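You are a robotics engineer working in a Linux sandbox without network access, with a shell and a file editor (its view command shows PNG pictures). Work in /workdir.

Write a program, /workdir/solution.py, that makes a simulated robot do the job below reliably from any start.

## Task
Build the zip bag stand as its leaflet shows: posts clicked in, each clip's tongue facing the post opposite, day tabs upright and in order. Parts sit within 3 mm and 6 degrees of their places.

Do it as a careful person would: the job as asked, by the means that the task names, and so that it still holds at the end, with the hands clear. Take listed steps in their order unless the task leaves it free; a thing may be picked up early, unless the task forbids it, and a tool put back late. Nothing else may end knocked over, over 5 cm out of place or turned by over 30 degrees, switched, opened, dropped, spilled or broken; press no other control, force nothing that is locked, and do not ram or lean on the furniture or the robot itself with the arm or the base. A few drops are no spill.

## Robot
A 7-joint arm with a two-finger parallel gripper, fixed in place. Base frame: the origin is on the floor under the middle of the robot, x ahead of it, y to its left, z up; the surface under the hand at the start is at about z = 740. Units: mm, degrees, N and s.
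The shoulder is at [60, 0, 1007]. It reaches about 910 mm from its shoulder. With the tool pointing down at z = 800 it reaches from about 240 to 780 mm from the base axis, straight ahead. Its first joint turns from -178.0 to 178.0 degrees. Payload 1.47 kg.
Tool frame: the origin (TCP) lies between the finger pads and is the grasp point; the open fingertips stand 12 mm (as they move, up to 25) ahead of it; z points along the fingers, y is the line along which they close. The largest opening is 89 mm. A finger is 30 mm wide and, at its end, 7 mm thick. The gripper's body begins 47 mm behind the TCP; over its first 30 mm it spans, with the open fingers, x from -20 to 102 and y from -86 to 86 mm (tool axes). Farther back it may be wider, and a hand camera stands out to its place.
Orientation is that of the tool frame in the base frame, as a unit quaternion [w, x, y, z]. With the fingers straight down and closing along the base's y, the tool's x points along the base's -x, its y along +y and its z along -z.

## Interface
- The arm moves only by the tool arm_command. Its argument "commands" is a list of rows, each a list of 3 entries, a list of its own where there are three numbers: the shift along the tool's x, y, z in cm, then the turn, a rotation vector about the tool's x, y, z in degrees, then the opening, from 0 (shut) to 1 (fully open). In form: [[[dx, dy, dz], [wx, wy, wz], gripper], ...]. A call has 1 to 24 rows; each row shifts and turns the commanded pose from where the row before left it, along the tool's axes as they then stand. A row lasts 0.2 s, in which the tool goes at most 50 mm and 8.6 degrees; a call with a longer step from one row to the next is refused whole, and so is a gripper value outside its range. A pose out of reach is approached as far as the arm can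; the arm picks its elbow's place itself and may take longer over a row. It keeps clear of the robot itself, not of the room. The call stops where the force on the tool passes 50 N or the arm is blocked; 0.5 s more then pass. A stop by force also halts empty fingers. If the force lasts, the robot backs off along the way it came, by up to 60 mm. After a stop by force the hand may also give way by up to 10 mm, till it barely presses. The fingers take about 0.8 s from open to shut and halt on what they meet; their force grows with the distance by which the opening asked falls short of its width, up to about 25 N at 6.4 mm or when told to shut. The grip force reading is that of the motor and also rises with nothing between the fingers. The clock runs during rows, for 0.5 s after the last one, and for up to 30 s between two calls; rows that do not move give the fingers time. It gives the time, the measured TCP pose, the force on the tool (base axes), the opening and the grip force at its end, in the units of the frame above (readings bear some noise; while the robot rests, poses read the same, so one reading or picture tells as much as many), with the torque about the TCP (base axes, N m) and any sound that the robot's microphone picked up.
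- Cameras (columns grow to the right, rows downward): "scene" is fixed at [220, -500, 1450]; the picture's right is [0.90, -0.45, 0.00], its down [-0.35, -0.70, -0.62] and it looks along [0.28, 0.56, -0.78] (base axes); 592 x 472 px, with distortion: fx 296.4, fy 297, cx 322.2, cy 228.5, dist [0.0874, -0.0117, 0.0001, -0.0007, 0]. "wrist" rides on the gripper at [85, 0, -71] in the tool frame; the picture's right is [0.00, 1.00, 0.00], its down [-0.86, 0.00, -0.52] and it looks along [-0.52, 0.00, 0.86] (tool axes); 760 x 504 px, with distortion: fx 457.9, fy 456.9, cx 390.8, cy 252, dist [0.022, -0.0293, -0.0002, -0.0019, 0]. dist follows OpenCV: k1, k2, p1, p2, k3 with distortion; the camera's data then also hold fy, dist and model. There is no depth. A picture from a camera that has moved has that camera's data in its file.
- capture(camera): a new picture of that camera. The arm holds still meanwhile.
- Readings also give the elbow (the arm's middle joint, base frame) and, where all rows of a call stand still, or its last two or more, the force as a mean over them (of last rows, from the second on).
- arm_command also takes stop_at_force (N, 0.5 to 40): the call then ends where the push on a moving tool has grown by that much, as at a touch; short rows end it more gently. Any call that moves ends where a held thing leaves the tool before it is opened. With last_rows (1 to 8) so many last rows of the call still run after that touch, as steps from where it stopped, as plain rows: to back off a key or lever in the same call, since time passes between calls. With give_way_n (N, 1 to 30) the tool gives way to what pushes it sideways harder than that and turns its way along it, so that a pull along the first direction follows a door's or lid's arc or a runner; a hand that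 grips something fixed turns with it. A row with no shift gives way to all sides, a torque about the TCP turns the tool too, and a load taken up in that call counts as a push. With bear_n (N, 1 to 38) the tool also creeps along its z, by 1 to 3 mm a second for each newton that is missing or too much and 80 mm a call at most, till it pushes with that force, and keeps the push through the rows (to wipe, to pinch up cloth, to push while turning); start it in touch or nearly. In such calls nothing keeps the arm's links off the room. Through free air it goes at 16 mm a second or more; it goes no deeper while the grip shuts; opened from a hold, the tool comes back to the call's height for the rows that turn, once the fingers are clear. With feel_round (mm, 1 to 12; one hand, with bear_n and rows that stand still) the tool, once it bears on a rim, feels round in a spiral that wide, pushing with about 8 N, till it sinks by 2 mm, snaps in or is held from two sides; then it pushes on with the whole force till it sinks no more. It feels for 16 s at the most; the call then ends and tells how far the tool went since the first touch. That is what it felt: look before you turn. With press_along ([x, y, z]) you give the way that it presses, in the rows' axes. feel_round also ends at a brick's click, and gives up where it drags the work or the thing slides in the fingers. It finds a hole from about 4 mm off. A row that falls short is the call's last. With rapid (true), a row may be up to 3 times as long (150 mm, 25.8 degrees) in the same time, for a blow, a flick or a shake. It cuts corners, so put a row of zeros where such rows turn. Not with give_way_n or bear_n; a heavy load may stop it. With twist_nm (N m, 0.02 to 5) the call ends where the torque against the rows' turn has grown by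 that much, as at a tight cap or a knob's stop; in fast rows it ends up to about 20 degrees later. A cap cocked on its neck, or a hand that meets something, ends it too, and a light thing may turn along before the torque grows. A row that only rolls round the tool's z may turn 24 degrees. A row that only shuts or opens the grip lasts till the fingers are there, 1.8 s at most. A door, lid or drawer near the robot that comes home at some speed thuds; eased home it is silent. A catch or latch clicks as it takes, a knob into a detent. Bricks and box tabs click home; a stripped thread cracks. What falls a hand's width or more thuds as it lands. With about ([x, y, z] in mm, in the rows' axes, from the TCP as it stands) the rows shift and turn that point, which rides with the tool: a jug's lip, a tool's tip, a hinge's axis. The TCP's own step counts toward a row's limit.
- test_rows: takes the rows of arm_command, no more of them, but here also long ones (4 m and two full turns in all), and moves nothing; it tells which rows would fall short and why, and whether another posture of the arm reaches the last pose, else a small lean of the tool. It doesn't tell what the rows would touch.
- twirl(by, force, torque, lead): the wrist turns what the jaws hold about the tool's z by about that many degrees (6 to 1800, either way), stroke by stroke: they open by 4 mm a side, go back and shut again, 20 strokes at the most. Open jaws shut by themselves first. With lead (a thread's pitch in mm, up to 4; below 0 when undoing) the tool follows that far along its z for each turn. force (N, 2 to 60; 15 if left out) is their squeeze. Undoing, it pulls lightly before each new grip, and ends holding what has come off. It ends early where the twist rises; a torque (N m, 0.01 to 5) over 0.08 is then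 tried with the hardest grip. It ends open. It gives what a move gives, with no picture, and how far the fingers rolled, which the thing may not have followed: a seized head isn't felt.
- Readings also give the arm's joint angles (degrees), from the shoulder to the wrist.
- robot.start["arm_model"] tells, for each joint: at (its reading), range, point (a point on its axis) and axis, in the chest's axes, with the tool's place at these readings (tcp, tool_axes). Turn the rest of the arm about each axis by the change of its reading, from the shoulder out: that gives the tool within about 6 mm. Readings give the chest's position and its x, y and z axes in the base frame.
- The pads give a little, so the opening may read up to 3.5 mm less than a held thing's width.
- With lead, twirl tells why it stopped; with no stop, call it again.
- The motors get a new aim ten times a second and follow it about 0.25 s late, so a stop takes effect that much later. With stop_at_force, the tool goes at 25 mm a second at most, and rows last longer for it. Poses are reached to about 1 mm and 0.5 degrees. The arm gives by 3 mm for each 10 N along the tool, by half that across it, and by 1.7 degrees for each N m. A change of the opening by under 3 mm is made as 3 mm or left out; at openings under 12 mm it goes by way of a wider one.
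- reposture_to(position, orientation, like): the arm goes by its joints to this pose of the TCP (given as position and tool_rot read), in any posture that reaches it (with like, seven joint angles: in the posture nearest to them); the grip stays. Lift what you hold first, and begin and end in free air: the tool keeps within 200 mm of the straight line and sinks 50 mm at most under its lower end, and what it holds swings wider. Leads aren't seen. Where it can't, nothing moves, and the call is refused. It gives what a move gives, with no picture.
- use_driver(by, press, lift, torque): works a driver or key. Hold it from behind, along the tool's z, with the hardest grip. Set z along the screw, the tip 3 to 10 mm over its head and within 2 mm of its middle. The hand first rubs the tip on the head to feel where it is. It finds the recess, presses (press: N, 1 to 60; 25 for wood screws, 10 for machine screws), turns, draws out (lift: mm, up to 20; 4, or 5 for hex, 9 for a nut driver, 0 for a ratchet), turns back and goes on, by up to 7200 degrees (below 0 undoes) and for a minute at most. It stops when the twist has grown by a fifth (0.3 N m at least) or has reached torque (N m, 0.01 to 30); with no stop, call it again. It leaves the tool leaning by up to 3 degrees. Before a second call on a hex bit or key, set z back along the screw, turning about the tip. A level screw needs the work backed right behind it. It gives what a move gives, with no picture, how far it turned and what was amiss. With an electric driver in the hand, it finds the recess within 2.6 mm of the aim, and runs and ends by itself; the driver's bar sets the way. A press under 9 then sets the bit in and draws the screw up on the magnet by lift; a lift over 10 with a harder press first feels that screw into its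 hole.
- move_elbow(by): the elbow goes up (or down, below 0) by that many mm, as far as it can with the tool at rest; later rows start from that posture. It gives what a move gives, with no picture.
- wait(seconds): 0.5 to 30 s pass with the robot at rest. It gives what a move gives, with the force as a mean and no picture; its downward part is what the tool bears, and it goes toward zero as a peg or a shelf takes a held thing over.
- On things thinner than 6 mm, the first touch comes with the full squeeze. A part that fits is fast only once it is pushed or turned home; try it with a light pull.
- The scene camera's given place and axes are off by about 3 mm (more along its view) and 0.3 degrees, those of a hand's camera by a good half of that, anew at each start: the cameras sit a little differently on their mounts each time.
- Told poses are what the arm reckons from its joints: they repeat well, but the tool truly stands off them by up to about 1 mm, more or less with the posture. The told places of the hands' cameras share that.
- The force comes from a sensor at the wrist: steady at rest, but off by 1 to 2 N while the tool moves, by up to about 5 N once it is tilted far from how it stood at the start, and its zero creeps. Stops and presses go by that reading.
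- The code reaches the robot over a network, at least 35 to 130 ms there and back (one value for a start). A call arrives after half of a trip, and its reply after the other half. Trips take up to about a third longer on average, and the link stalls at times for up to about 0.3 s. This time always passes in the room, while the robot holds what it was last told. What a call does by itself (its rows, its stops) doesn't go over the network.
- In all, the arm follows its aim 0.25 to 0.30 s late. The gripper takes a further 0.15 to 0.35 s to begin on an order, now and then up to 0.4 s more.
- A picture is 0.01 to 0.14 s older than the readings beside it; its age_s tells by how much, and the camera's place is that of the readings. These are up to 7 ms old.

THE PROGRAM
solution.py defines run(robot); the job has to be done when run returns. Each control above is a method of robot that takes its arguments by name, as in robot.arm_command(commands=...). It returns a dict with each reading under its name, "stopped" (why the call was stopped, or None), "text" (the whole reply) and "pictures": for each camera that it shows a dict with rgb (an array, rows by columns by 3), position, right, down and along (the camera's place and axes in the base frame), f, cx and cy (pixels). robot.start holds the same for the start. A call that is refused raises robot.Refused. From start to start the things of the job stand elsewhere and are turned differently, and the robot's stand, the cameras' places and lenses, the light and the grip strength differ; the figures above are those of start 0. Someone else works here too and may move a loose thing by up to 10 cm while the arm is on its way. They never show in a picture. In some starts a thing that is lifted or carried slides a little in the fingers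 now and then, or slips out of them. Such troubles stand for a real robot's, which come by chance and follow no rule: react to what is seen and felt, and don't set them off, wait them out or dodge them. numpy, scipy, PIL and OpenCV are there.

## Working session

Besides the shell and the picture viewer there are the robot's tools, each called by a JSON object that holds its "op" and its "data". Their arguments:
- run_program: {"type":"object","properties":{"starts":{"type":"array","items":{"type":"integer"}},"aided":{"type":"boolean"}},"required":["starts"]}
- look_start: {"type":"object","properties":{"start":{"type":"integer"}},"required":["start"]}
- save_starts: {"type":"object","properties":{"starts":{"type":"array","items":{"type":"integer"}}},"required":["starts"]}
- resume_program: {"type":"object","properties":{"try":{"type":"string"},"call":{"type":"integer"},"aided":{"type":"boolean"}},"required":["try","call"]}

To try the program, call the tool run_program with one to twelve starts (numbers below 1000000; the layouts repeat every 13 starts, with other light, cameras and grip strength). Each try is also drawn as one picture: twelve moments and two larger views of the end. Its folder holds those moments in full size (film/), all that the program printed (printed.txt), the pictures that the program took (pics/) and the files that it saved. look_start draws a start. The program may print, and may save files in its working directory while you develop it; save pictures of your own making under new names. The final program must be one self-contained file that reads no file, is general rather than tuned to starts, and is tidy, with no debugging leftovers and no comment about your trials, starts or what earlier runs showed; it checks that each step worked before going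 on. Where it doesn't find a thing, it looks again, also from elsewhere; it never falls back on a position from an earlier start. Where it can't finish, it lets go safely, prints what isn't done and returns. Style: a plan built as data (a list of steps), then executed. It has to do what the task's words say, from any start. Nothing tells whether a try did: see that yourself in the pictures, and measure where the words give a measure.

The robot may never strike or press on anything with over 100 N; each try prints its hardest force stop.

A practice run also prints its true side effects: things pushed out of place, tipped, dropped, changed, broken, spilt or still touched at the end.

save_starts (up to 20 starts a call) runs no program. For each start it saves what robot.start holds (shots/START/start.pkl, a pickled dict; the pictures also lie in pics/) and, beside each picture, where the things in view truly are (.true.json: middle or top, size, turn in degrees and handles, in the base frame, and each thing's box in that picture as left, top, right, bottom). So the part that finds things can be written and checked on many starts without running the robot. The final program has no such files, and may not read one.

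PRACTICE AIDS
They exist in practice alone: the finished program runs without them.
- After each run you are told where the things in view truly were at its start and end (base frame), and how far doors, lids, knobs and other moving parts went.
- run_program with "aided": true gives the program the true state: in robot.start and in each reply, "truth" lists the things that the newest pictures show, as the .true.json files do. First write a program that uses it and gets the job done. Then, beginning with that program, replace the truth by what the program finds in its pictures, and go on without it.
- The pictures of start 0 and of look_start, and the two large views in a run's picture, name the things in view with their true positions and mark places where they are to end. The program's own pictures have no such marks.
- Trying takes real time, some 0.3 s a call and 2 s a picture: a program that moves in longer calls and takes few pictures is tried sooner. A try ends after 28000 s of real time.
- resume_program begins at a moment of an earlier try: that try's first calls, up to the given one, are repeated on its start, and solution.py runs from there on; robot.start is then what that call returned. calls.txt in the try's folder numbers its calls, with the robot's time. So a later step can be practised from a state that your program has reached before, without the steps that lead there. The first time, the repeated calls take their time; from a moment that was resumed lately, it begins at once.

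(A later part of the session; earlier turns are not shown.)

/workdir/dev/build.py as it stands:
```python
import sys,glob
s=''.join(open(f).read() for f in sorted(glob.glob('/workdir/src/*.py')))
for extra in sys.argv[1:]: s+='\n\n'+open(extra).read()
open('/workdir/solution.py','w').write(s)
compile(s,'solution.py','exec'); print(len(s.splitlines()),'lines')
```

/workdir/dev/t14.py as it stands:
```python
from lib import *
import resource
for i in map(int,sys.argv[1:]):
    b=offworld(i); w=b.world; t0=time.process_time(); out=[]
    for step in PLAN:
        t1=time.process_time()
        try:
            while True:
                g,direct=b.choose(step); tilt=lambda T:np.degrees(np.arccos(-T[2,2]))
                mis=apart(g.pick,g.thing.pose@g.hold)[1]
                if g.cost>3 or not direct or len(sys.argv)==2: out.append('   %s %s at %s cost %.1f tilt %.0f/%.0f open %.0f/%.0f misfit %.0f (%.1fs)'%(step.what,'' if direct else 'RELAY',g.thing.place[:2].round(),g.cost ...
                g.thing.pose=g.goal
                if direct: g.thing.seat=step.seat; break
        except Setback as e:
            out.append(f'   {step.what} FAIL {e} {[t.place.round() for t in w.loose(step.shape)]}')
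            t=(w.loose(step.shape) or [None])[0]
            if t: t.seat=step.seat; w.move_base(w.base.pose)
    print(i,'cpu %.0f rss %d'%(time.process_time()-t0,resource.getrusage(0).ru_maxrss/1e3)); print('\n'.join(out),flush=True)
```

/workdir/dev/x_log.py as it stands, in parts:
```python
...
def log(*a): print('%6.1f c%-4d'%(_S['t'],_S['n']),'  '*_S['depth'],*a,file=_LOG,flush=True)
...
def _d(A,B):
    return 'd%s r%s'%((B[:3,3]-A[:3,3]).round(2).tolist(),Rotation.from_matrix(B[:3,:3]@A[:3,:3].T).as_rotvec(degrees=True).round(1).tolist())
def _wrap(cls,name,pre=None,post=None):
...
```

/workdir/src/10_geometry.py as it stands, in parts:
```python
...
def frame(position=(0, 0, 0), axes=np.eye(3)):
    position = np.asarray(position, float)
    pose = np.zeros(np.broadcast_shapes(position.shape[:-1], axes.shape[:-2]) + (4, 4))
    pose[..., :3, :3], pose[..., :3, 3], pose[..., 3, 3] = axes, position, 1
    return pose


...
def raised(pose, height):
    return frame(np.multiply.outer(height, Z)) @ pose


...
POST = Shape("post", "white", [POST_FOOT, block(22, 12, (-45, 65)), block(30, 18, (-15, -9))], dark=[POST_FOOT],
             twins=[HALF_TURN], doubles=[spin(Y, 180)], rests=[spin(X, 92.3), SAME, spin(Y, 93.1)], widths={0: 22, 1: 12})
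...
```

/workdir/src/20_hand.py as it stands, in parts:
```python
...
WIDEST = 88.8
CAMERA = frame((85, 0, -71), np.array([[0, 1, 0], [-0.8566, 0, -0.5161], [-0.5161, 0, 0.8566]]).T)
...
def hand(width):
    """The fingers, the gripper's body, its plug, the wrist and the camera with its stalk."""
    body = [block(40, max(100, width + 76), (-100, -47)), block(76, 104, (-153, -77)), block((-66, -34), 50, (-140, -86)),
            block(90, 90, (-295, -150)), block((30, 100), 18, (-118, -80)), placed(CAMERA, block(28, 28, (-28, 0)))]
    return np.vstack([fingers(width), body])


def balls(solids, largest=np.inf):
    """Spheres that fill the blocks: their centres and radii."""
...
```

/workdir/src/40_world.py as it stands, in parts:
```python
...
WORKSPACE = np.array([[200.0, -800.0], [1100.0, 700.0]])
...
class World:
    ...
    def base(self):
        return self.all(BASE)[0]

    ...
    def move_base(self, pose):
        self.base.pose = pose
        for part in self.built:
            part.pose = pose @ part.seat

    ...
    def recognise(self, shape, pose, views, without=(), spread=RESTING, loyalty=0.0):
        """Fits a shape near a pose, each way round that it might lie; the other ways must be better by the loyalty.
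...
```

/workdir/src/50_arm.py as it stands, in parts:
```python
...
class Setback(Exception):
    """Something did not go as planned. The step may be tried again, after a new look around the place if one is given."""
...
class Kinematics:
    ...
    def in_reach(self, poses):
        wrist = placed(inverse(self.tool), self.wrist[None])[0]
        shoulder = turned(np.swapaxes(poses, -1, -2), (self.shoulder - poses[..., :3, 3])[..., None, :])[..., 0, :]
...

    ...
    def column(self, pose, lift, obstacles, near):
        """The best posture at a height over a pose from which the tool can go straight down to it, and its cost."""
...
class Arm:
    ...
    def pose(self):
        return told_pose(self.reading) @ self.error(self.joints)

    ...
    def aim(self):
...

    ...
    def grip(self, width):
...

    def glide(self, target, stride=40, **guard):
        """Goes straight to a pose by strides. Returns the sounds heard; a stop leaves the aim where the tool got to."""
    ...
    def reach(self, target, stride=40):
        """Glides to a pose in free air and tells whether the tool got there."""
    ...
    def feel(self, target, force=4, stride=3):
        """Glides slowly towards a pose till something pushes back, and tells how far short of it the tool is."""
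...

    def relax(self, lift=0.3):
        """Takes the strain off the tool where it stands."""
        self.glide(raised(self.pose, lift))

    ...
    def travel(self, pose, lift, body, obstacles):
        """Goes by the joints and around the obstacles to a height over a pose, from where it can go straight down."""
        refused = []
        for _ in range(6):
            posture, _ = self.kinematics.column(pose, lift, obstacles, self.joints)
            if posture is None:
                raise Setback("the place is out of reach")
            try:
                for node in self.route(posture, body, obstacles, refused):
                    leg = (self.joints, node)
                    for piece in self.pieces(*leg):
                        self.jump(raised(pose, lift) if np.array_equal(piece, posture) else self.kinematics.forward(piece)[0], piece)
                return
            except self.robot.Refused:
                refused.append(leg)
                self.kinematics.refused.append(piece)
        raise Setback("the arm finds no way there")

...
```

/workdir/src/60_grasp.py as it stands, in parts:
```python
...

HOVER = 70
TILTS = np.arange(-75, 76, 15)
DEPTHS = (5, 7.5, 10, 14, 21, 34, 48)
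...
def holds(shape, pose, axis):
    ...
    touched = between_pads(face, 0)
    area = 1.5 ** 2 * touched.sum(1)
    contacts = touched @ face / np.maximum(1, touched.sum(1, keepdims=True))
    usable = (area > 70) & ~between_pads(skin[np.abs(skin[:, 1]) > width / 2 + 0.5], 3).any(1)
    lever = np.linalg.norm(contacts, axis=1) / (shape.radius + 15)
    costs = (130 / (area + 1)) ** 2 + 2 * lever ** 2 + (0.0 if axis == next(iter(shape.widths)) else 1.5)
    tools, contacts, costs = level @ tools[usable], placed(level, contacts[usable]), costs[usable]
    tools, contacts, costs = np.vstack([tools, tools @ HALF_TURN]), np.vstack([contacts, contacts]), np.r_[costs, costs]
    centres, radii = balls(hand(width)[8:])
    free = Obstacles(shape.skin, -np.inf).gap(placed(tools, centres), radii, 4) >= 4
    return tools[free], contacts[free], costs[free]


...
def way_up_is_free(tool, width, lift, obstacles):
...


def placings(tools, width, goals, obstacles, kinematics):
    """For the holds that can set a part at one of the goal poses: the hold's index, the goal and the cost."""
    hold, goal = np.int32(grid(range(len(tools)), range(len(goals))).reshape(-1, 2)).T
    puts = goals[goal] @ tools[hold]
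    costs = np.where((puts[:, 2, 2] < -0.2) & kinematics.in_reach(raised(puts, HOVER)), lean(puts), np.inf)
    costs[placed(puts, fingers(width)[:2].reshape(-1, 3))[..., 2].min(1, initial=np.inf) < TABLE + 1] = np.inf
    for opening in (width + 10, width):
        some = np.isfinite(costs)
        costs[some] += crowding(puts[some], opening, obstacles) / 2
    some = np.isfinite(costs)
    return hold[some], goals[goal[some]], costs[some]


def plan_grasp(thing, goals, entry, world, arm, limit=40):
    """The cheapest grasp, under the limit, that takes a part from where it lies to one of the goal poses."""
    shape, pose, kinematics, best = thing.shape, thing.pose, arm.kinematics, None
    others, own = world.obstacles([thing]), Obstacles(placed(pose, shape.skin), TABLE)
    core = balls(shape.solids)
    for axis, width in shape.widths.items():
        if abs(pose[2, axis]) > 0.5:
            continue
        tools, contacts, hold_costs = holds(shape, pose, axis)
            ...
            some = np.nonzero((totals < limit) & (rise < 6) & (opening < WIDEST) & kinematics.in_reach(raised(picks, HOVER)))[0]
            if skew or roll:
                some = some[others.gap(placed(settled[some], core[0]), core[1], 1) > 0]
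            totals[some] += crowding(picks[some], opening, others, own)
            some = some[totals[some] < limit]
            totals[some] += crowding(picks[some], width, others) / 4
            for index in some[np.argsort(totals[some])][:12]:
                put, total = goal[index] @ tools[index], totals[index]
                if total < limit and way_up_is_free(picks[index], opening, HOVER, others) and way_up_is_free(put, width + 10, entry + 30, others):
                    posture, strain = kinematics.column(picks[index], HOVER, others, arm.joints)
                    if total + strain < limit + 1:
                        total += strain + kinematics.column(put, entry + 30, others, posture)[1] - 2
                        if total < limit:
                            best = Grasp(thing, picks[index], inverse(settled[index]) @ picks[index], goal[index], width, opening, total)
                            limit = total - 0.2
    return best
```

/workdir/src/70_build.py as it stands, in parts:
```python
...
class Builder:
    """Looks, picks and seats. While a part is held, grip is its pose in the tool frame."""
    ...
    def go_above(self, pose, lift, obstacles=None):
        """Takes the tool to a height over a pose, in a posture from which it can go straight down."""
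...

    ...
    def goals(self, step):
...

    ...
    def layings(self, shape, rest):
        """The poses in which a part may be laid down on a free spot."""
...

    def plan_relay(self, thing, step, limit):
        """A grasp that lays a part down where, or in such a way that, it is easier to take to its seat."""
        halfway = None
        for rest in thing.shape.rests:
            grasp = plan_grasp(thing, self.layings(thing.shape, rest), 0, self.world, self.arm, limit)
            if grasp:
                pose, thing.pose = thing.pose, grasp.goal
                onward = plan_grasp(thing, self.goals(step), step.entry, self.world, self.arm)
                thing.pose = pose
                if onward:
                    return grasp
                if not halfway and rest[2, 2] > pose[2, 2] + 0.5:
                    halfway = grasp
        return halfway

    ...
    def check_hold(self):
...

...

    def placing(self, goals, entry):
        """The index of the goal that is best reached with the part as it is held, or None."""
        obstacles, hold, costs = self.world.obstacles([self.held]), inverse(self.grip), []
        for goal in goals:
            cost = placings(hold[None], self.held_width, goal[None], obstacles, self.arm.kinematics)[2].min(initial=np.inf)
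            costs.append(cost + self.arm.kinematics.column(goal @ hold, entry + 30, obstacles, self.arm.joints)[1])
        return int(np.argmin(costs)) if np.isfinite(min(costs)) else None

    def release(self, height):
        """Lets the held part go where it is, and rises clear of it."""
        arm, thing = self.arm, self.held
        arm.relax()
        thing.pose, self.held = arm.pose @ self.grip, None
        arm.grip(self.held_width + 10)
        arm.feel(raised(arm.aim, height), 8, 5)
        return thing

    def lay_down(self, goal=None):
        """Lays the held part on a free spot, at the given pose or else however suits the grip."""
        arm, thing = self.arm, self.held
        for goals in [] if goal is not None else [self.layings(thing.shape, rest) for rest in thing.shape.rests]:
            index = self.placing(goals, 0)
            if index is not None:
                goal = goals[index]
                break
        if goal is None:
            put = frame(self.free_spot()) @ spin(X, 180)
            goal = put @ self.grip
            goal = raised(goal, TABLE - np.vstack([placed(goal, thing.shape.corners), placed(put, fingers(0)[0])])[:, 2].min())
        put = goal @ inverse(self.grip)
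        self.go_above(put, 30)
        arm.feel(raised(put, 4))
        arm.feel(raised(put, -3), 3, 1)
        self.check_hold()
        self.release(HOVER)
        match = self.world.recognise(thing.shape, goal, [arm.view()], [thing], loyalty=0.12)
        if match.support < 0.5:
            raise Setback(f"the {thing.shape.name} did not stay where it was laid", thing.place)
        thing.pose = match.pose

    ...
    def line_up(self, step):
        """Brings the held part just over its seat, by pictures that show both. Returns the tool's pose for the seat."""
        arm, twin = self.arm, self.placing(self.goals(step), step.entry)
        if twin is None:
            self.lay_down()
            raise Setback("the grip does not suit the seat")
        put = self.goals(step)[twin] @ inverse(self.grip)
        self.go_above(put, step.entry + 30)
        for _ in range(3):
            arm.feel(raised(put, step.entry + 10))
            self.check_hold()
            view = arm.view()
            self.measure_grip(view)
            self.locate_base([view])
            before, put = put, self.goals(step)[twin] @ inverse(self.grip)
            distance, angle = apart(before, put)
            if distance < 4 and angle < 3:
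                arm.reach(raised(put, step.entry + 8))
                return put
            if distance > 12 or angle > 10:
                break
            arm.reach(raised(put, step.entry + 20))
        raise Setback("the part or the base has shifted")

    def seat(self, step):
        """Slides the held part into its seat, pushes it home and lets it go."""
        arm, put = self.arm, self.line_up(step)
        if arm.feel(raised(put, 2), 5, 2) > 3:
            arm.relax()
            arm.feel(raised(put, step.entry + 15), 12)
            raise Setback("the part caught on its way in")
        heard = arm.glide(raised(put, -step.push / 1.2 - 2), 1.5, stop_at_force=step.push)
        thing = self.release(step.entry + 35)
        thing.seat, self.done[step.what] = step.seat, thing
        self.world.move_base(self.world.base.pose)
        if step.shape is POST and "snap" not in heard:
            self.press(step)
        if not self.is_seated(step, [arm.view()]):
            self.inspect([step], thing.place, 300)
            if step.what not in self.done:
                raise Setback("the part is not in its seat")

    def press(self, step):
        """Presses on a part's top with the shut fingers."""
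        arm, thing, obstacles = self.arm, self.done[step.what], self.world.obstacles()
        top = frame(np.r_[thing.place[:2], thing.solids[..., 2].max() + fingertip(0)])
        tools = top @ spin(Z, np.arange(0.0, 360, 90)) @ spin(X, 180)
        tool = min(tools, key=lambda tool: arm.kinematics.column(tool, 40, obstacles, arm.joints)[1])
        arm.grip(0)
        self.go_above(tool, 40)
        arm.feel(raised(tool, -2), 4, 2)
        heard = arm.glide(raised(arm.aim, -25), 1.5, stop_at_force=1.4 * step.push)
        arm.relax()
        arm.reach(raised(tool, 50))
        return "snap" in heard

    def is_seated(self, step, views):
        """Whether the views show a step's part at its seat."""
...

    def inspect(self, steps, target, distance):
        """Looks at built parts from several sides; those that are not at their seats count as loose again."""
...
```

View /workdir/tmp/a.png

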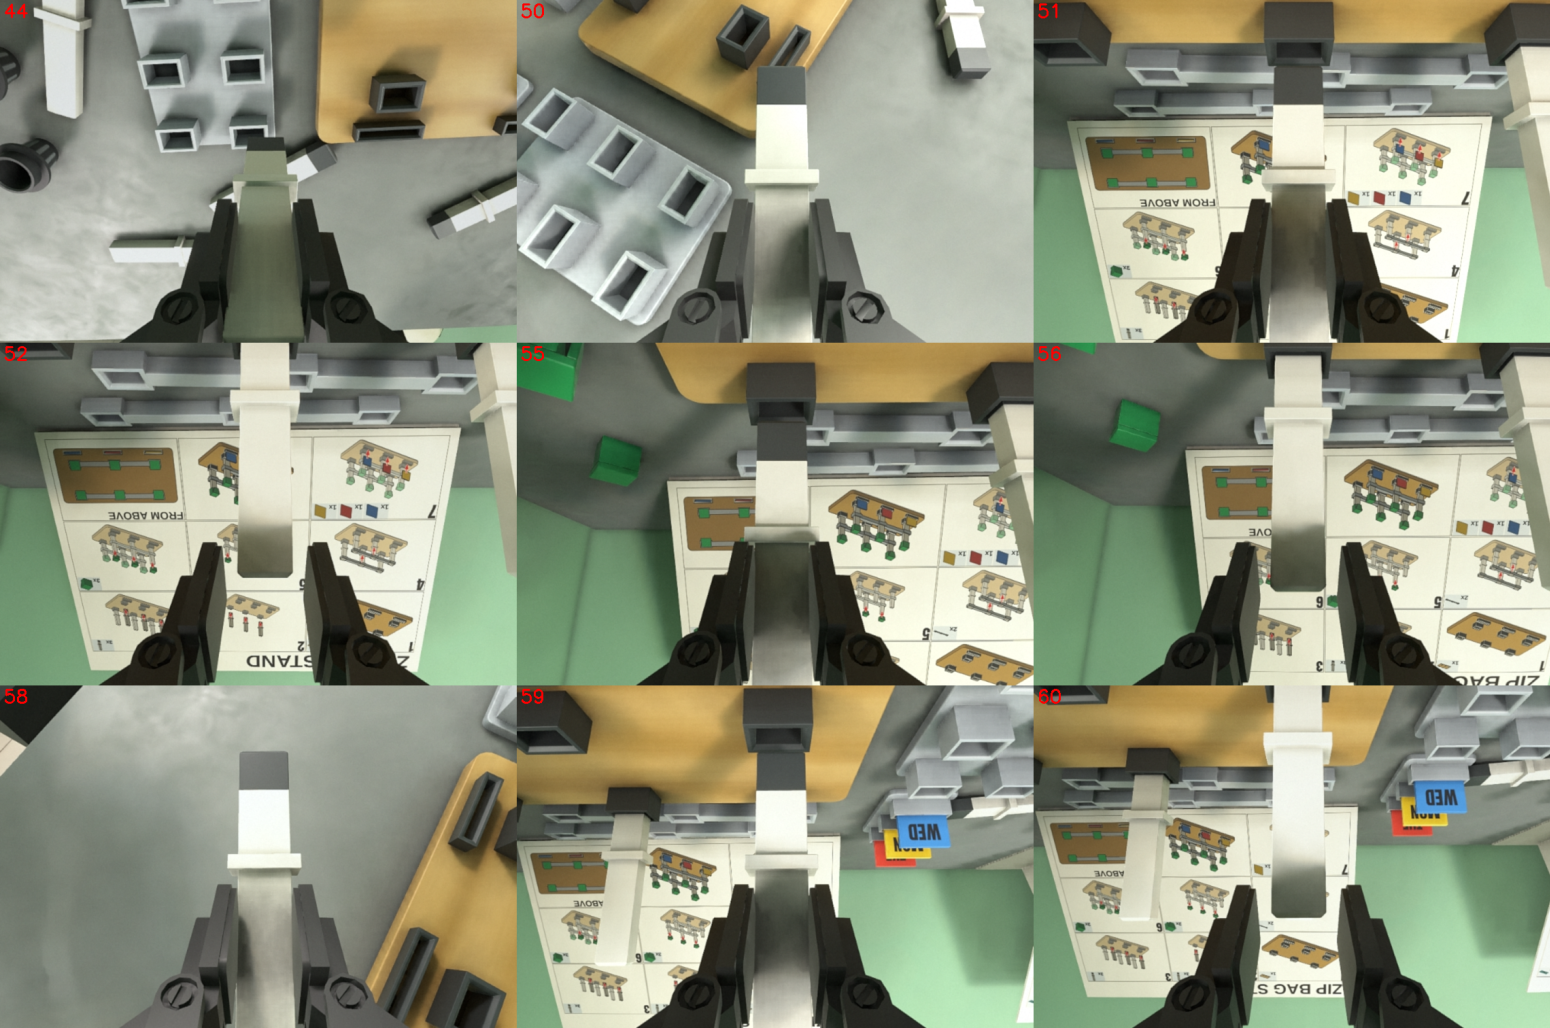

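```bash
cd /workdir && rm -rf runs/011_start0/pics/{4,5,6,7,8,9}??_* runs/011_start0/pics/1???_* ; cp -r src tmp/src_v1; python3 - <<'EOF'
import re
def sub(f,a,b,n=1):
    s=open(f).read(); assert s.count(a)>=1,(f,a); open(f,'w').write(s.replace(a,b))
g='/workdir/src/60_grasp.py'; b='/workdir/src/70_build.py'; a='/workdir/src/50_arm.py'
sub(g,"""    centres, radii = balls(hand(width)[8:])
    free =""","""    costs += (62 / np.linalg.norm(((tools @ CAMERA)[:, :3, 3] - contacts)[:, :2], axis=1)) ** 4
    centres, radii = balls(hand(width)[8:])
    free =""")
sub(g,"HOVER = 70\n","HOVER, CLEARING = 70, 100\n")
sub(g,"way_up_is_free(put, width + 10, entry + 30, others)","way_up_is_free(put, width + 10, CLEARING, others)")
sub(g,"kinematics.column(put, entry + 30, others, posture)","kinematics.column(put, CLEARING, others, posture)")
sub(g,"kinematics.in_reach(raised(puts, HOVER))","kinematics.in_reach(raised(puts, CLEARING))")
sub(g,"def plan_grasp(thing, goals, entry, world","def plan_grasp(thing, goals, world")
sub(b,"self.layings(thing.shape, rest), 0, self.world","self.layings(thing.shape, rest), self.world")
sub(b,"self.goals(step), step.entry, self.world","self.goals(step), self.world")
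sub(b,"def placing(self, goals, entry):","def placing(self, goals):")
sub(b,"column(goal @ hold, entry + 30,","column(goal @ hold, CLEARING,")
sub(b,"self.placing(goals, 0)","self.placing(goals)")
sub(b,"self.placing(self.goals(step), step.entry)","self.placing(self.goals(step))")
sub(b,"self.go_above(put, step.entry + 30)","self.go_above(put, CLEARING)")
sub(b,"self.go_above(put, 30)","self.go_above(put, CLEARING)")
sub(b,'''    def release(self, height):
        """Lets the held part go where it is, and rises clear of it."""
        arm, thing = self.arm, self.held
        arm.relax()
        thing.pose, self.held = arm.pose @ self.grip, None
        arm.grip(self.held_width + 10)
        arm.feel(raised(arm.aim, height), 8, 5)
        return thing
''','''    def release(self):
        """Lets the held part go where it is and rises clear of it. Returns a picture taken on the way."""
        arm, thing = self.arm, self.held
        arm.relax()
        thing.pose, self.held = arm.pose @ self.grip, None
        arm.grip(self.held_width + 10)
        arm.feel(raised(arm.aim, 30), 8, 5)
        view = arm.view()
        arm.feel(raised(arm.aim, CLEARING - 30), 8, 5)
        return view
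''')
sub(b,"""        self.release(HOVER)
        match = self.world.recognise(thing.shape, goal, [arm.view()], [thing], loyalty=0.12)""","""        match = self.world.recognise(thing.shape, goal, [self.release()], [thing], loyalty=0.12)""")
s=open(b).read()
i=s.index("    def seat(self, step):"); j=s.index("    def press(self, step):")
s=s[:i]+'''    def slide_in(self, step, put):
        """Slides the held part down into its seat, feeling round for the opening if it lands on the rim."""
        arm = self.arm
        short = arm.feel(raised(put, 2), 5, 2)
        if abs(short + 2 - step.entry) < 5:
            arm.feel_round(2.5, 8)
            arm.relax()
            put = raised(arm.aim, put[2, 3] - arm.aim[2, 3])
            short = arm.feel(raised(put, 2), 5, 2)
        return put if short < 3 else None

    def seat(self, step):
        """Slides the held part into its seat, pushes it home and lets it go."""
        arm, thing, over = self.arm, self.held, self.line_up(step)
        put, heard = self.slide_in(step, over), ""
        if put is not None:
            heard = arm.glide(raised(put, -step.push / 1.2 - 2), 1.5, stop_at_force=step.push)
        self.check_hold()
        if put is None or not arm.reading["stopped"]:
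            arm.relax()
            arm.feel(raised(over, step.entry + 15), 12)
            raise Setback("the part did not find its seat")
        view = self.release()
        thing.seat, self.done[step.what] = step.seat, thing
        self.world.move_base(self.world.base.pose)
        if step.shape is POST and "snap" not in heard:
            self.press(step)
        if not self.is_seated(step, [view]):
            self.inspect([step], thing.place, 300)
            if step.what not in self.done:
                raise Setback("the part is not in its seat")

'''+s[j:]
s=s.replace("74, 6)","74, 24)").replace("23, 6)","23, 24)").replace("12, 6)","12, 24)")
open(b,'w').write(s)
sub(a,'''    def relax(self''','''    def feel_round(self, radius, force):
        """Bears down on a rim and feels round in a spiral till the tool sinks."""
        self.reading = self.robot.arm_command(commands=[[[0, 0, 0], [0, 0, 0], self.opening / WIDEST]], bear_n=force,
                                              feel_round=radius, press_along=(-self.told_aim[2, :3]).tolist())
        self.told_aim = frame(self.reading["position"], self.told_aim[:3, :3])

    def relax(self''')
sub(a,"for _ in range(6):\n            posture","for _ in range(10):\n            posture")
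EOF
cat >> dev/x_log.py <<'EOF'
_wrap(Arm,'feel_round',lambda a,*r:a.pose.copy(),lambda a,r,st,*k:_d(st,a.pose)+' F%s '%np.array(a.reading['wrist_force'])+str(a.reading['stopped'])+' '+str(a.reading.get('heard'))+' | '+a.reading['text'].split('\n')[0][:200])
_wrap(Arm,'view',None,lambda a,r,st,*k:'sag '+_d(a.told_aim,r.told) if _S['b'].held and _S['depth']>2 else None)
EOF
cat > dev/x_off.py <<'EOF'
_lu=Builder.line_up; _rng=np.random.default_rng(1)
def _lu2(b,step):
    put=_lu(b,step); a=_rng.uniform(0,6.28); d=np.array([np.cos(a),np.sin(a),0])*1.8; log('OFFSET',d)
    put=frame(d)@put; b.arm.reach(raised(put,step.entry+8)); return put
Builder.line_up=_lu2
_rs=Builder.rescan
def _rs2(b,area):
    if area is WORKSPACE: raise SystemExit
    _rs(b,area)
Builder.rescan=_rs2
EOF
python3 dev/build.py dev/x_log.py dev/x_off.py; python3 dev/t14.py 0
```

```text
1653 lines
0 cpu 24 rss 188
   back left post  at [545.  62.] cost 0.5 tilt 0/0 open 36/22 misfit 0 (2.3s)
   back middle post  at [471.  62.] cost 2.3 tilt 47/45 open 36/22 misfit 0 (1.3s)
   back right post  at [ 437. -158.] cost 2.6 tilt 48/45 open 36/22 misfit 0 (1.1s)
   front left post  at [387. 174.] cost 2.8 tilt 48/45 open 36/22 misfit 0 (0.9s)
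   front middle post  at [607. 205.] cost 6.0 tilt 32/60 open 28/22 misfit 0 (0.6s)
   front right post RELAY at [700. 188.] cost 0.9 tilt 3/2 open 36/22 misfit 0 (1.3s)
   front right post  at [360.   0.] cost 5.2 tilt 17/75 open 36/22 misfit 0 (1.7s)
   back rail  at [ 717. -132.] cost 0.3 tilt 0/0 open 28/14 misfit 0 (0.6s)
   front rail  at [ 769. -172.] cost 0.7 tilt 15/15 open 28/14 misfit 0 (0.3s)
   back left clip  at [ 419. -298.] cost 0.9 tilt 15/15 open 43/29 misfit 0 (3.5s)
   back middle clip  at [ 566. -365.] cost 0.7 tilt 15/15 open 43/29 misfit 0 (2.8s)
   back right clip  at [ 511. -417.] cost 0.6 tilt 15/15 open 43/29 misfit 0 (2.2s)
   front left clip  at [ 639. -375.] cost 0.5 tilt 15/15 open 43/29 misfit 0 (2.0s)
   front middle clip  at [ 753. -401.] cost 1.8 tilt 30/30 open 43/29 misfit 0 (1.5s)
   front right clip  at [ 595. -498.] cost 2.1 tilt 15/15 open 43/29 misfit 0 (0.6s)
   MON tab  at [735.  94.] cost 2.9 tilt 29/30 open 59/45 misfit 0 (0.9s)
   TUE tab  at [773.  94.] cost 2.7 tilt 31/30 open 59/45 misfit 0 (0.8s)
   WED tab  at [697.  95.] cost 2.5 tilt 15/15 open 59/45 misfit 0 (0.7s)
```

{"op": "run_program", "data": {"starts": [0], "aided": true}}

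```text
start 0: the program ran to its end; ended at 1147 s after 600 calls; force stops 0; side effects: none; picture: runs/012_start0/film.png
truly, at the start (base frame, mm): grey rail middle [718.0, -132.0, 747.0], turned -91.0 degrees; grey rail middle [769.0, -171.0, 747.0], turned -89.0 degrees; green bag clip middle [567.0, -364.0, 753.0], turned -13.0 degrees; green bag clip middle [754.0, -400.0, 753.0], turned 47.0 degrees; green bag clip middle [596.0, -498.0, 753.0], turned -105.0 degrees; green bag clip middle [640.0, -375.0, 753.0], turned 146.0 degrees; green bag clip middle [512.0, -417.0, 753.0], turned -169.0 degrees; green bag clip middle [420.0, -298.0, 753.0], turned 96.0 degrees; yellow day tab middle [735.0, 95.0, 769.0], turned -90.0 degrees; red day tab middle [773.0, 95.0, 769.0], turned -90.0 degrees; blue day tab middle [697.0, 95.0, 769.0], turned -90.0 degrees; white post middle [699.0, 188.0, 749.0], turned -174.0 degrees; white post middle [471.0, 62.0, 749.0], turned -150.0 degrees; white post middle [545.0, 62.0, 813.0], turned 87.0 degrees; white post middle [387.0, 174.0, 749.0], turned 180.0 degrees; white post middle [438.0, -158.0, 749.0], turned 30.0 degrees
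truly, at the end (base frame, mm): grey rail middle [653.0, -130.0, 821.0], turned -91.0 degrees; grey rail middle [558.0, -128.0, 821.0], turned -91.0 degrees; green bag clip middle [650.0, -130.0, 880.0], turned -91.0 degrees; green bag clip middle [560.0, -244.0, 880.0], turned 89.0 degrees; green bag clip middle [562.0, -130.0, 880.0], turned 89.0 degrees; green bag clip middle [564.0, -14.0, 880.0], turned 89.0 degrees; green bag clip middle [648.0, -246.0, 880.0], turned -91.0 degrees; green bag clip middle [652.0, -16.0, 880.0], turned -91.0 degrees; yellow day tab middle [528.0, -14.0, 781.0], turned -91.0 degrees; red day tab middle [526.0, -129.0, 781.0], turned -91.0 degrees; blue day tab middle [522.0, -243.0, 781.0], turned 89.0 degrees; white post middle [556.0, -244.0, 823.0], turned 89.0 degrees; white post middle [654.0, -131.0, 823.0], turned 89.0 degrees; white post middle [656.0, -16.0, 823.0], turned 89.0 degrees; white post middle [652.0, -246.0, 823.0], turned 89.0 degrees; white post middle [560.0, -14.0, 823.0], turned 89.0 degrees
front right post: the post slipped out
Giving up: the base is not where it was seen
The stand is built.
```

```bash
cd /workdir && grep -E "====|OFFSET|feel_round|sag|STOP|SETBACK|refused|measure_grip|locate_base|is_seated|left the|END|FAILED" runs/012_start0/log.txt | sed -e 's/stopped in row//; s/the force on the tool changed.*by//; s/stop_at_force//; s/  */ /g' | cut -c1-150 | awk '{$1="";print}' | head -150
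```

```text
 c5 refused reposture_to [-69. -46. 21. 144. 44. 65. -66.] it found no way there; nothing moved
 c90 do ======== back left post cpu 25 rss 351
 c99 measure_grip -> pic 44 sup 0.76 d[-0.23, 0.23, 0.67] r[-0.2, 0.2, 0.0]
 c102 view -> sag d[-0.13, 0.44, -0.32] r[0.3, 0.0, -0.2]
 c102 measure_grip -> pic 45 sup 0.79 d[-0.4, -0.01, 0.67] r[-0.1, 0.1, -0.0]
 c102 locate_base -> sup 0.84 d[0.26, -0.28, 0.01] r[-0.0, -0.0, 0.1]
 c103 OFFSET [-1.8 -0.1 0. ]
 c106 glide -> short [ -0.8 0.2 -21.2] F[-0.2 -0.5 1. ] w22.1 {'': 24} STOP 14: the force on the tool changed b snap
 c111 is_seated -> back left post True sup 0.81 d[-0.28, 0.17, -0.53] r[0.1, 0.9, -0.0]
 c111 do ======== back middle post cpu 28 rss 351
 c120 measure_grip -> pic 48 sup 0.82 d[-0.31, 0.11, 0.3] r[0.3, -0.5, -0.2]
 c124 view -> sag d[1.43, 0.33, -0.72] r[0.1, -0.0, 0.1]
 c124 measure_grip -> pic 49 sup 0.86 d[-0.12, 0.08, 0.13] r[-0.0, 1.4, 0.0]
 c124 locate_base -> sup 0.94 d[-0.29, 0.36, 0.14] r[0.0, -0.0, -0.2]
 c125 OFFSET [ 1.7 -0.6 0. ]
 c127 glide -> short [ -1.4 -0.1 -16.9] F[ 0.9 -0.3 1. ] w22.1 {'': 5} STOP 7:
 c128 feel_round -> d[-1.6, 0.29, -17.82] r[-0.4, -0.6, 0.6] F[ 0.6 -0.8 2.4] 1: it sank and bears again, or is held from two sides; the command
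 c131 glide -> short [ -1.5 -0.3 -20.9] F[-0.3 0.1 0.8] w22.1 {'': 24} STOP 14: the force on the tool changed b snap
 c136 is_seated -> back middle post True sup 0.82 d[1.0, -0.15, -0.01] r[0.0, 0.6, 0.5]
 c136 do ======== back right post cpu 30 rss 351
 c147 measure_grip -> pic 52 sup 0.80 d[0.96, 0.05, 1.12] r[0.2, -1.3, -0.2]
 c152 view -> sag d[0.78, 0.94, -0.35] r[-0.1, 0.1, -0.2]
 c152 measure_grip -> pic 53 sup 0.77 d[0.37, -0.02, -1.22] r[0.1, -1.4, -0.1]
 c152 locate_base -> sup 0.87 d[0.38, 0.01, 0.18] r[0.0, -0.0, -0.1]
 c153 OFFSET [1.1 1.4 0. ]
 c155 glide -> short [ 0.3 0.2 -2.6] F[ 0.8 -2.8 0.2] w22.1 {'': 5} STOP 14: the force on the tool changed b
 c156 glide -> short [ 0.1 1.2 -21.9] F[ 0.2 -3.5 1. ] w22.1 {'': 24} STOP 16: the force on the tool changed b snap
 c161 is_seated -> back right post True sup 0.83 d[1.03, 0.22, -0.03] r[0.0, 0.6, 0.1]
 c161 do ======== front left post cpu 32 rss 351
 c171 measure_grip -> pic 56 sup 0.83 d[-1.27, -0.13, 0.17] r[0.1, -1.2, -0.1]
 c174 refused reposture_to [ 54. -8. -51. 130. 147. -14. 31.] it found no way there; nothing moved
 c178 view -> sag d[1.21, 0.44, -0.07] r[0.0, 0.2, -0.0]
 c178 measure_grip -> pic 57 sup 0.92 d[-0.54, 0.22, 0.89] r[0.1, 2.3, -0.1]
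 c178 locate_base -> sup 0.87 d[-0.25, -0.1, -0.26] r[-0.0, -0.0, 0.2]
 c179 OFFSET [ 1.7 -0.6 0. ]
 c181 glide -> short [ -0.1 -0.4 -16. ] F[ 0.6 -0.6 1.3] w22.1 {'': 5} STOP 7:
 c182 feel_round -> d[0.51, -1.44, -17.65] r[0.6, -1.0, 0.1] F[2.1 0.6 9.8] None None | time_s: 310.4
 c185 glide -> short [ 0.7 -0.4 -20.8] F[-2.7 0.9 3.2] w22.1 {'': 24} STOP 9: snap
 c190 is_seated -> front left post True sup 0.89 d[0.84, -0.09, 0.36] r[-0.0, 0.4, 0.1]
 c190 do ======== front middle post cpu 34 rss 351
 c200 measure_grip -> pic 60 sup 0.81 d[1.3, 0.4, -0.44] r[0.0, 0.9, -0.0]
 c204 view -> sag d[0.71, 0.65, 0.37] r[0.2, 0.1, -0.1]
 c204 measure_grip -> pic 61 sup 0.78 d[-0.39, -0.15, 0.29] r[0.0, 0.1, -0.0]
 c204 locate_base -> sup 0.87 d[0.22, 0.21, -0.21] r[0.0, 0.0, -0.1]
 c205 OFFSET [-0.7 1.7 0. ]
 c208 glide -> short [ -2.4 1.8 -21.4] F[-0.9 -2.1 2. ] w22.1 {'': 24} STOP 14: the force on the tool changed b snap
 c213 is_seated -> front middle post True sup 0.86 d[0.69, -0.49, 0.01] r[-0.1, 0.1, 0.5]
 c213 do ======== front right post cpu 35 rss 351
 c222 glide -> short [-0.2 0.4 -0.2] F[0.3 0.1 0.3] w0.0 {'': 10} STOP 15: the held thing left the tool; t
 c222 !! lift SETBACK the post slipped out
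 c252 measure_grip -> pic 74 sup 0.79 d[-0.53, 0.02, 0.51] r[0.0, -0.8, 0.1]
 c256 glide -> short [-0.8 0.2 -3. ] F[0.2 0.2 0.2] w22.1 {'': 3} STOP 6:
 c271 measure_grip -> pic 77 sup 0.93 d[-0.93, 0.41, -1.19] r[-0.1, 0.1, 0.2]
 c276 view -> sag d[2.09, -0.13, 0.41] r[0.1, -0.0, -0.1]
 c276 measure_grip -> pic 78 sup 0.92 d[0.32, -0.19, -1.01] r[0.1, -0.6, -0.2]
 c276 locate_base -> sup 0.80 d[-0.11, -0.44, 0.07] r[0.0, -0.0, 0.0]
 c277 OFFSET [-1.6 0.8 0. ]
 c280 glide -> short [ -1.7 1. -21.9] F[0.5 0.2 1.8] w22.1 {'': 24} STOP 13: the force on the tool changed b snap
 c285 is_seated -> front right post True sup 0.85 d[1.28, -0.06, 0.2] r[-0.0, 0.7, 0.1]
 c285 do ======== back rail cpu 42 rss 351
 c295 measure_grip -> pic 81 sup 0.81 d[0.25, 0.28, 0.9] r[0.0, -0.7, 0.1]
 c300 view -> sag d[0.63, 0.01, -0.62] r[0.1, -0.0, -0.2]
 c300 measure_grip -> pic 82 sup 0.82 d[0.01, -0.05, -0.13] r[-0.0, 0.2, -0.1]
 c300 locate_base -> sup 0.82 d[-0.34, 0.1, 0.14] r[-0.0, 0.0, -0.0]
 c301 OFFSET [ 0.8 -1.6 0. ]
 c303 glide -> short [ -0.1 -0.5 -68.5] F[-0.2 0.3 0.5] w14.1 {'': 5} STOP 9:
 c304 feel_round -> d[-2.64, -0.02, -70.6] r[-0.4, 0.1, -1.6] F[-1.1 0.5 8.3] None None | time_s: 553.0
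 c307 glide -> short [ -0. -0. -21.8] F[0.1 0.4 0.9] w14.5 {'': 24} STOP 12: the force on the tool changed b
 c312 is_seated -> back rail True sup 0.80 d[-2.11, -0.49, -0.01] r[0.2, -0.2, -0.2]
 c312 do ======== front rail cpu 43 rss 351
 c322 measure_grip -> pic 85 sup 0.80 d[-0.07, 0.18, 0.59] r[-0.0, -0.4, 0.0]
 c326 view -> sag d[0.4, 0.32, -0.15] r[0.2, 0.1, -0.4]
 c326 measure_grip -> pic 86 sup 0.82 d[-0.01, -0.01, -0.13] r[-0.0, 0.1, -0.0]
 c326 locate_base -> sup 0.82 d[-2.03, -0.37, -0.1] r[0.0, -0.0, -0.2]
 c327 OFFSET [-1.5 1. 0. ]
 c331 glide -> short [ -0.7 0.5 -22.3] F[0.8 0.3 1.6] w14.1 {'': 24} STOP 11: the force on the tool changed b
 c336 is_seated -> front rail True sup 0.82 d[-0.55, 0.25, -0.02] r[0.1, -0.0, 0.0]
 c336 do ======== back left clip cpu 44 rss 351
 c346 measure_grip -> pic 89 sup 0.83 d[-1.76, 0.19, 0.22] r[0.1, 1.4, -0.0]
 c350 view -> sag d[-0.48, 0.25, -0.07] r[0.1, 0.2, -0.3]
 c350 measure_grip -> pic 90 sup 0.82 d[0.77, 0.14, -0.64] r[0.0, -0.4, -0.0]
 c350 locate_base -> sup 0.73 d[0.09, -0.38, 0.42] r[0.0, 0.0, 0.1]
 c351 OFFSET [-1.7 -0.5 0. ]
 c353 glide -> short [ -0.2 -0.2 -18.8] F[ 1.6 -0.1 0.6] w28.8 {'': 5} STOP 9:
 c354 feel_round -> d[1.72, 0.19, -20.1] r[0.1, 0.2, -0.0] F[0. 0.4 0.9] 1: it sank and bears again, or is held from two sides; the commanded po
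 c357 glide -> short [ -0.8 0. -22.9] F[-1.2 0.5 2.2] w28.8 {'': 24} STOP 13: the force on the tool changed b
 c362 is_seated -> back left clip True sup 0.93 d[0.36, 0.36, 0.09] r[0.2, -0.9, -0.5]
 c362 do ======== back middle clip cpu 49 rss 351
 c372 measure_grip -> pic 93 sup 0.88 d[-0.55, 0.22, -0.35] r[0.0, -1.0, -0.0]
 c376 view -> sag d[0.52, 0.07, -0.61] r[0.2, 0.1, 0.2]
 c376 measure_grip -> pic 94 sup 0.84 d[1.07, 0.09, -1.05] r[-0.0, 2.4, -0.0]
 c376 locate_base -> sup 0.75 d[0.06, 0.4, -0.44] r[0.0, 0.0, 0.0]
 c377 OFFSET [1.8 0.3 0. ]
 c379 glide -> short [ 0.4 0.6 -20.9] F[ 0. -0.2 0.7] w28.8 {'': 5} STOP 7:
 c380 feel_round -> d[-2.78, 1.0, -21.2] r[-0.5, -0.3, 0.4] F[ 0.2 -0.6 1.5] 1: it sank and bears again, or is held from two sides; the commande
 c383 glide -> short [ -0.2 0.3 -23.7] F[-0.8 0. 1.7] w28.8 {'': 24} STOP 12: the force on the tool changed b
 c388 is_seated -> back middle clip True sup 0.86 d[0.28, 0.26, 0.51] r[0.2, 0.3, 0.4]
 c388 do ======== back right clip cpu 53 rss 351
 c399 measure_grip -> pic 97 sup 0.92 d[0.35, 0.13, 0.54] r[0.1, -1.1, -0.0]
 c403 view -> sag d[-0.07, 0.03, 0.26] r[0.2, -0.0, 0.1]
 c403 measure_grip -> pic 98 sup 0.94 d[0.84, 0.21, -0.77] r[0.0, 2.3, -0.0]
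 c403 locate_base -> sup 0.82 d[-0.1, 0.16, 0.11] r[0.0, 0.0, -0.1]
 c404 OFFSET [ 0. -1.8 0. ]
 c406 glide -> short [ 0. -0.3 -18.8] F[0.1 0.3 0.9] w28.8 {'': 5} STOP 9:
 c407 feel_round -> d[-1.59, 0.89, -19.5] r[-0.0, -1.0, 0.2] F[0.5 0.1 1.5] 1: it sank and bears again, or is held from two sides; the commanded
 c410 glide -> short [ -0.3 0.1 -22.9] F[-2.5 1.3 3.1] w28.8 {'': 24} STOP 16: the force on the tool changed b
 c415 is_seated -> back right clip True sup 0.86 d[0.23, -0.36, 0.79] r[0.1, -1.3, -0.0]
 c415 do ======== front left clip cpu 57 rss 351
 c425 measure_grip -> pic 101 sup 0.83 d[-0.74, 0.26, 2.51] r[0.0, -4.7, -0.0]
 c429 view -> sag d[-0.51, 0.57, -1.05] r[0.3, 0.3, -0.0]
 c429 measure_grip -> pic 102 sup 0.87 d[1.78, 0.14, -2.42] r[0.0, 5.2, -0.0]
 c429 locate_base -> sup 0.76 d[0.35, -0.1, 0.32] r[0.0, 0.0, 0.5]
 c432 view -> sag d[-0.15, 0.37, -0.37] r[0.0, 0.3, 0.0]
 c432 measure_grip -> pic 103 sup 0.78 d[0.13, 0.01, -0.05] r[0.0, 0.3, -0.0]
 c432 locate_base -> sup 0.70 d[0.09, 0.12, 0.13] r[0.0, 0.0, -0.1]
 c433 OFFSET [-1.7 -0.4 0. ]
 c435 glide -> short [ 0.3 0.1 -21.1] F[-0.2 0.6 0.4] w28.8 {'': 5} STOP 7:
 c436 feel_round -> d[2.72, -0.11, -23.6] r[-0.2, -0.8, -0.3] F[-0.3 0.5 0.7] 1: it sank and bears again, or is held from two sides; the command
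 c439 glide -> short [ -0.1 -0.1 -21.5] F[-1.1 0.4 0.8] w28.8 {'': 24} STOP 12: the force on the tool changed b
 c444 is_seated -> front left clip True sup 0.91 d[0.42, 0.43, -0.07] r[-0.2, 0.7, -0.4]
 c444 do ======== front middle clip cpu 60 rss 351
 c454 measure_grip -> pic 106 sup 0.85 d[-0.38, 0.05, 1.1] r[-0.0, -0.7, 0.0]
 c459 view -> sag d[0.54, 0.91, 0.84] r[0.0, 0.3, -0.3]
 c459 measure_grip -> pic 107 sup 0.78 d[1.29, -0.09, -1.45] r[-0.1, 2.1, 0.0]
 c459 locate_base -> sup 0.69 d[0.37, -0.37, 0.18] r[-0.0, 0.0, -0.2]
 c460 OFFSET [-0.9 1.6 0. ]
 c462 glide -> short [ -0.9 0.1 -18.3] F[-0.2 0.4 0.2] w28.8 {'': 5} STOP 9:
 c463 feel_round -> d[1.52, -1.11, -19.8] r[-0.1, 0.3, 0.4] F[-0.6 0.4 0.4] 1: it sank and bears again, or is held from two sides; the commanded
 c466 glide -> short [ -0.7 0.2 -22.6] F[-1.9 0.9 0.7] w28.8 {'': 24} STOP 11: the force on the tool changed b
 c471 is_seated -> front middle clip True sup 0.84 d[0.85, 0.27, 0.32] r[0.3, 0.7, 0.6]
 c471 do ======== front right clip cpu 62 rss 351
 c481 measure_grip -> pic 110 sup 0.86 d[-0.02, 0.22, 0.3] r[-0.0, -0.7, -0.0]
 c483 refused reposture_to [-41. 1. 9. 121. 26. 36. 130.] it found no way there; nothing moved
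 c484 refused reposture_to [-90. 1. 58. 121. 24. 36. 131.] it found no way there; nothing moved
 c489 view -> sag d[0.13, 1.07, 0.5] r[0.1, 0.1, 0.0]
 c489 measure_grip -> pic 111 sup 0.83 d[0.83, 0.06, -0.81] r[0.0, 1.2, -0.0]
 c489 locate_base -> sup 0.73 d[-0.36, 0.28, -0.12] r[0.0, 0.0, -0.0]
 c490 OFFSET [ 0.4 -1.7 0. ]
 c492 glide -> short [ 0.4 -0.2 -18.2] F[0.4 0.2 1.6] w28.8 {'': 5} STOP 9:
 c493 feel_round -> d[-1.19, 1.0, -19.39] r[0.1, -0.8, -0.7] F[ 1. -0.1 1.9] 1: it sank and bears again, or is held from two sides; the commande
 c496 glide -> short [ -0.5 0.4 -22.5] F[0.1 1. 1.9] w28.8 {'': 24} STOP 10: the force on the tool changed b
 c501 is_seated -> front right clip True sup 0.90 d[0.36, -0.63, -0.1] r[0.1, 0.6, -0.6]
 c501 do ======== MON tab cpu 64 rss 351
 c511 measure_grip -> pic 114 sup 0.90 d[-0.56, 0.2, 0.71] r[-0.0, -2.3, 0.0]
 c513 refused reposture_to [ -6. -17. 3. 141. 22. 35. 170.] it found no way there; nothing moved
 c514 refused reposture_to [-34. -25. 27. 136. 22. 40. 159.] it found no way there; nothing moved
 c521 view -> sag d[0.32, 0.15, -2.16] r[0.2, -0.1, 0.1]
 c521 measure_grip -> pic 115 sup 0.89 d[0.1, 0.01, -0.16] r[0.0, 0.1, -0.0]
 c521 locate_base -> sup 0.87 d[0.21, -0.19, -0.51] r[-0.0, 0.0, -0.0]
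 c522 OFFSET [-0.6 1.7 0. ]
```

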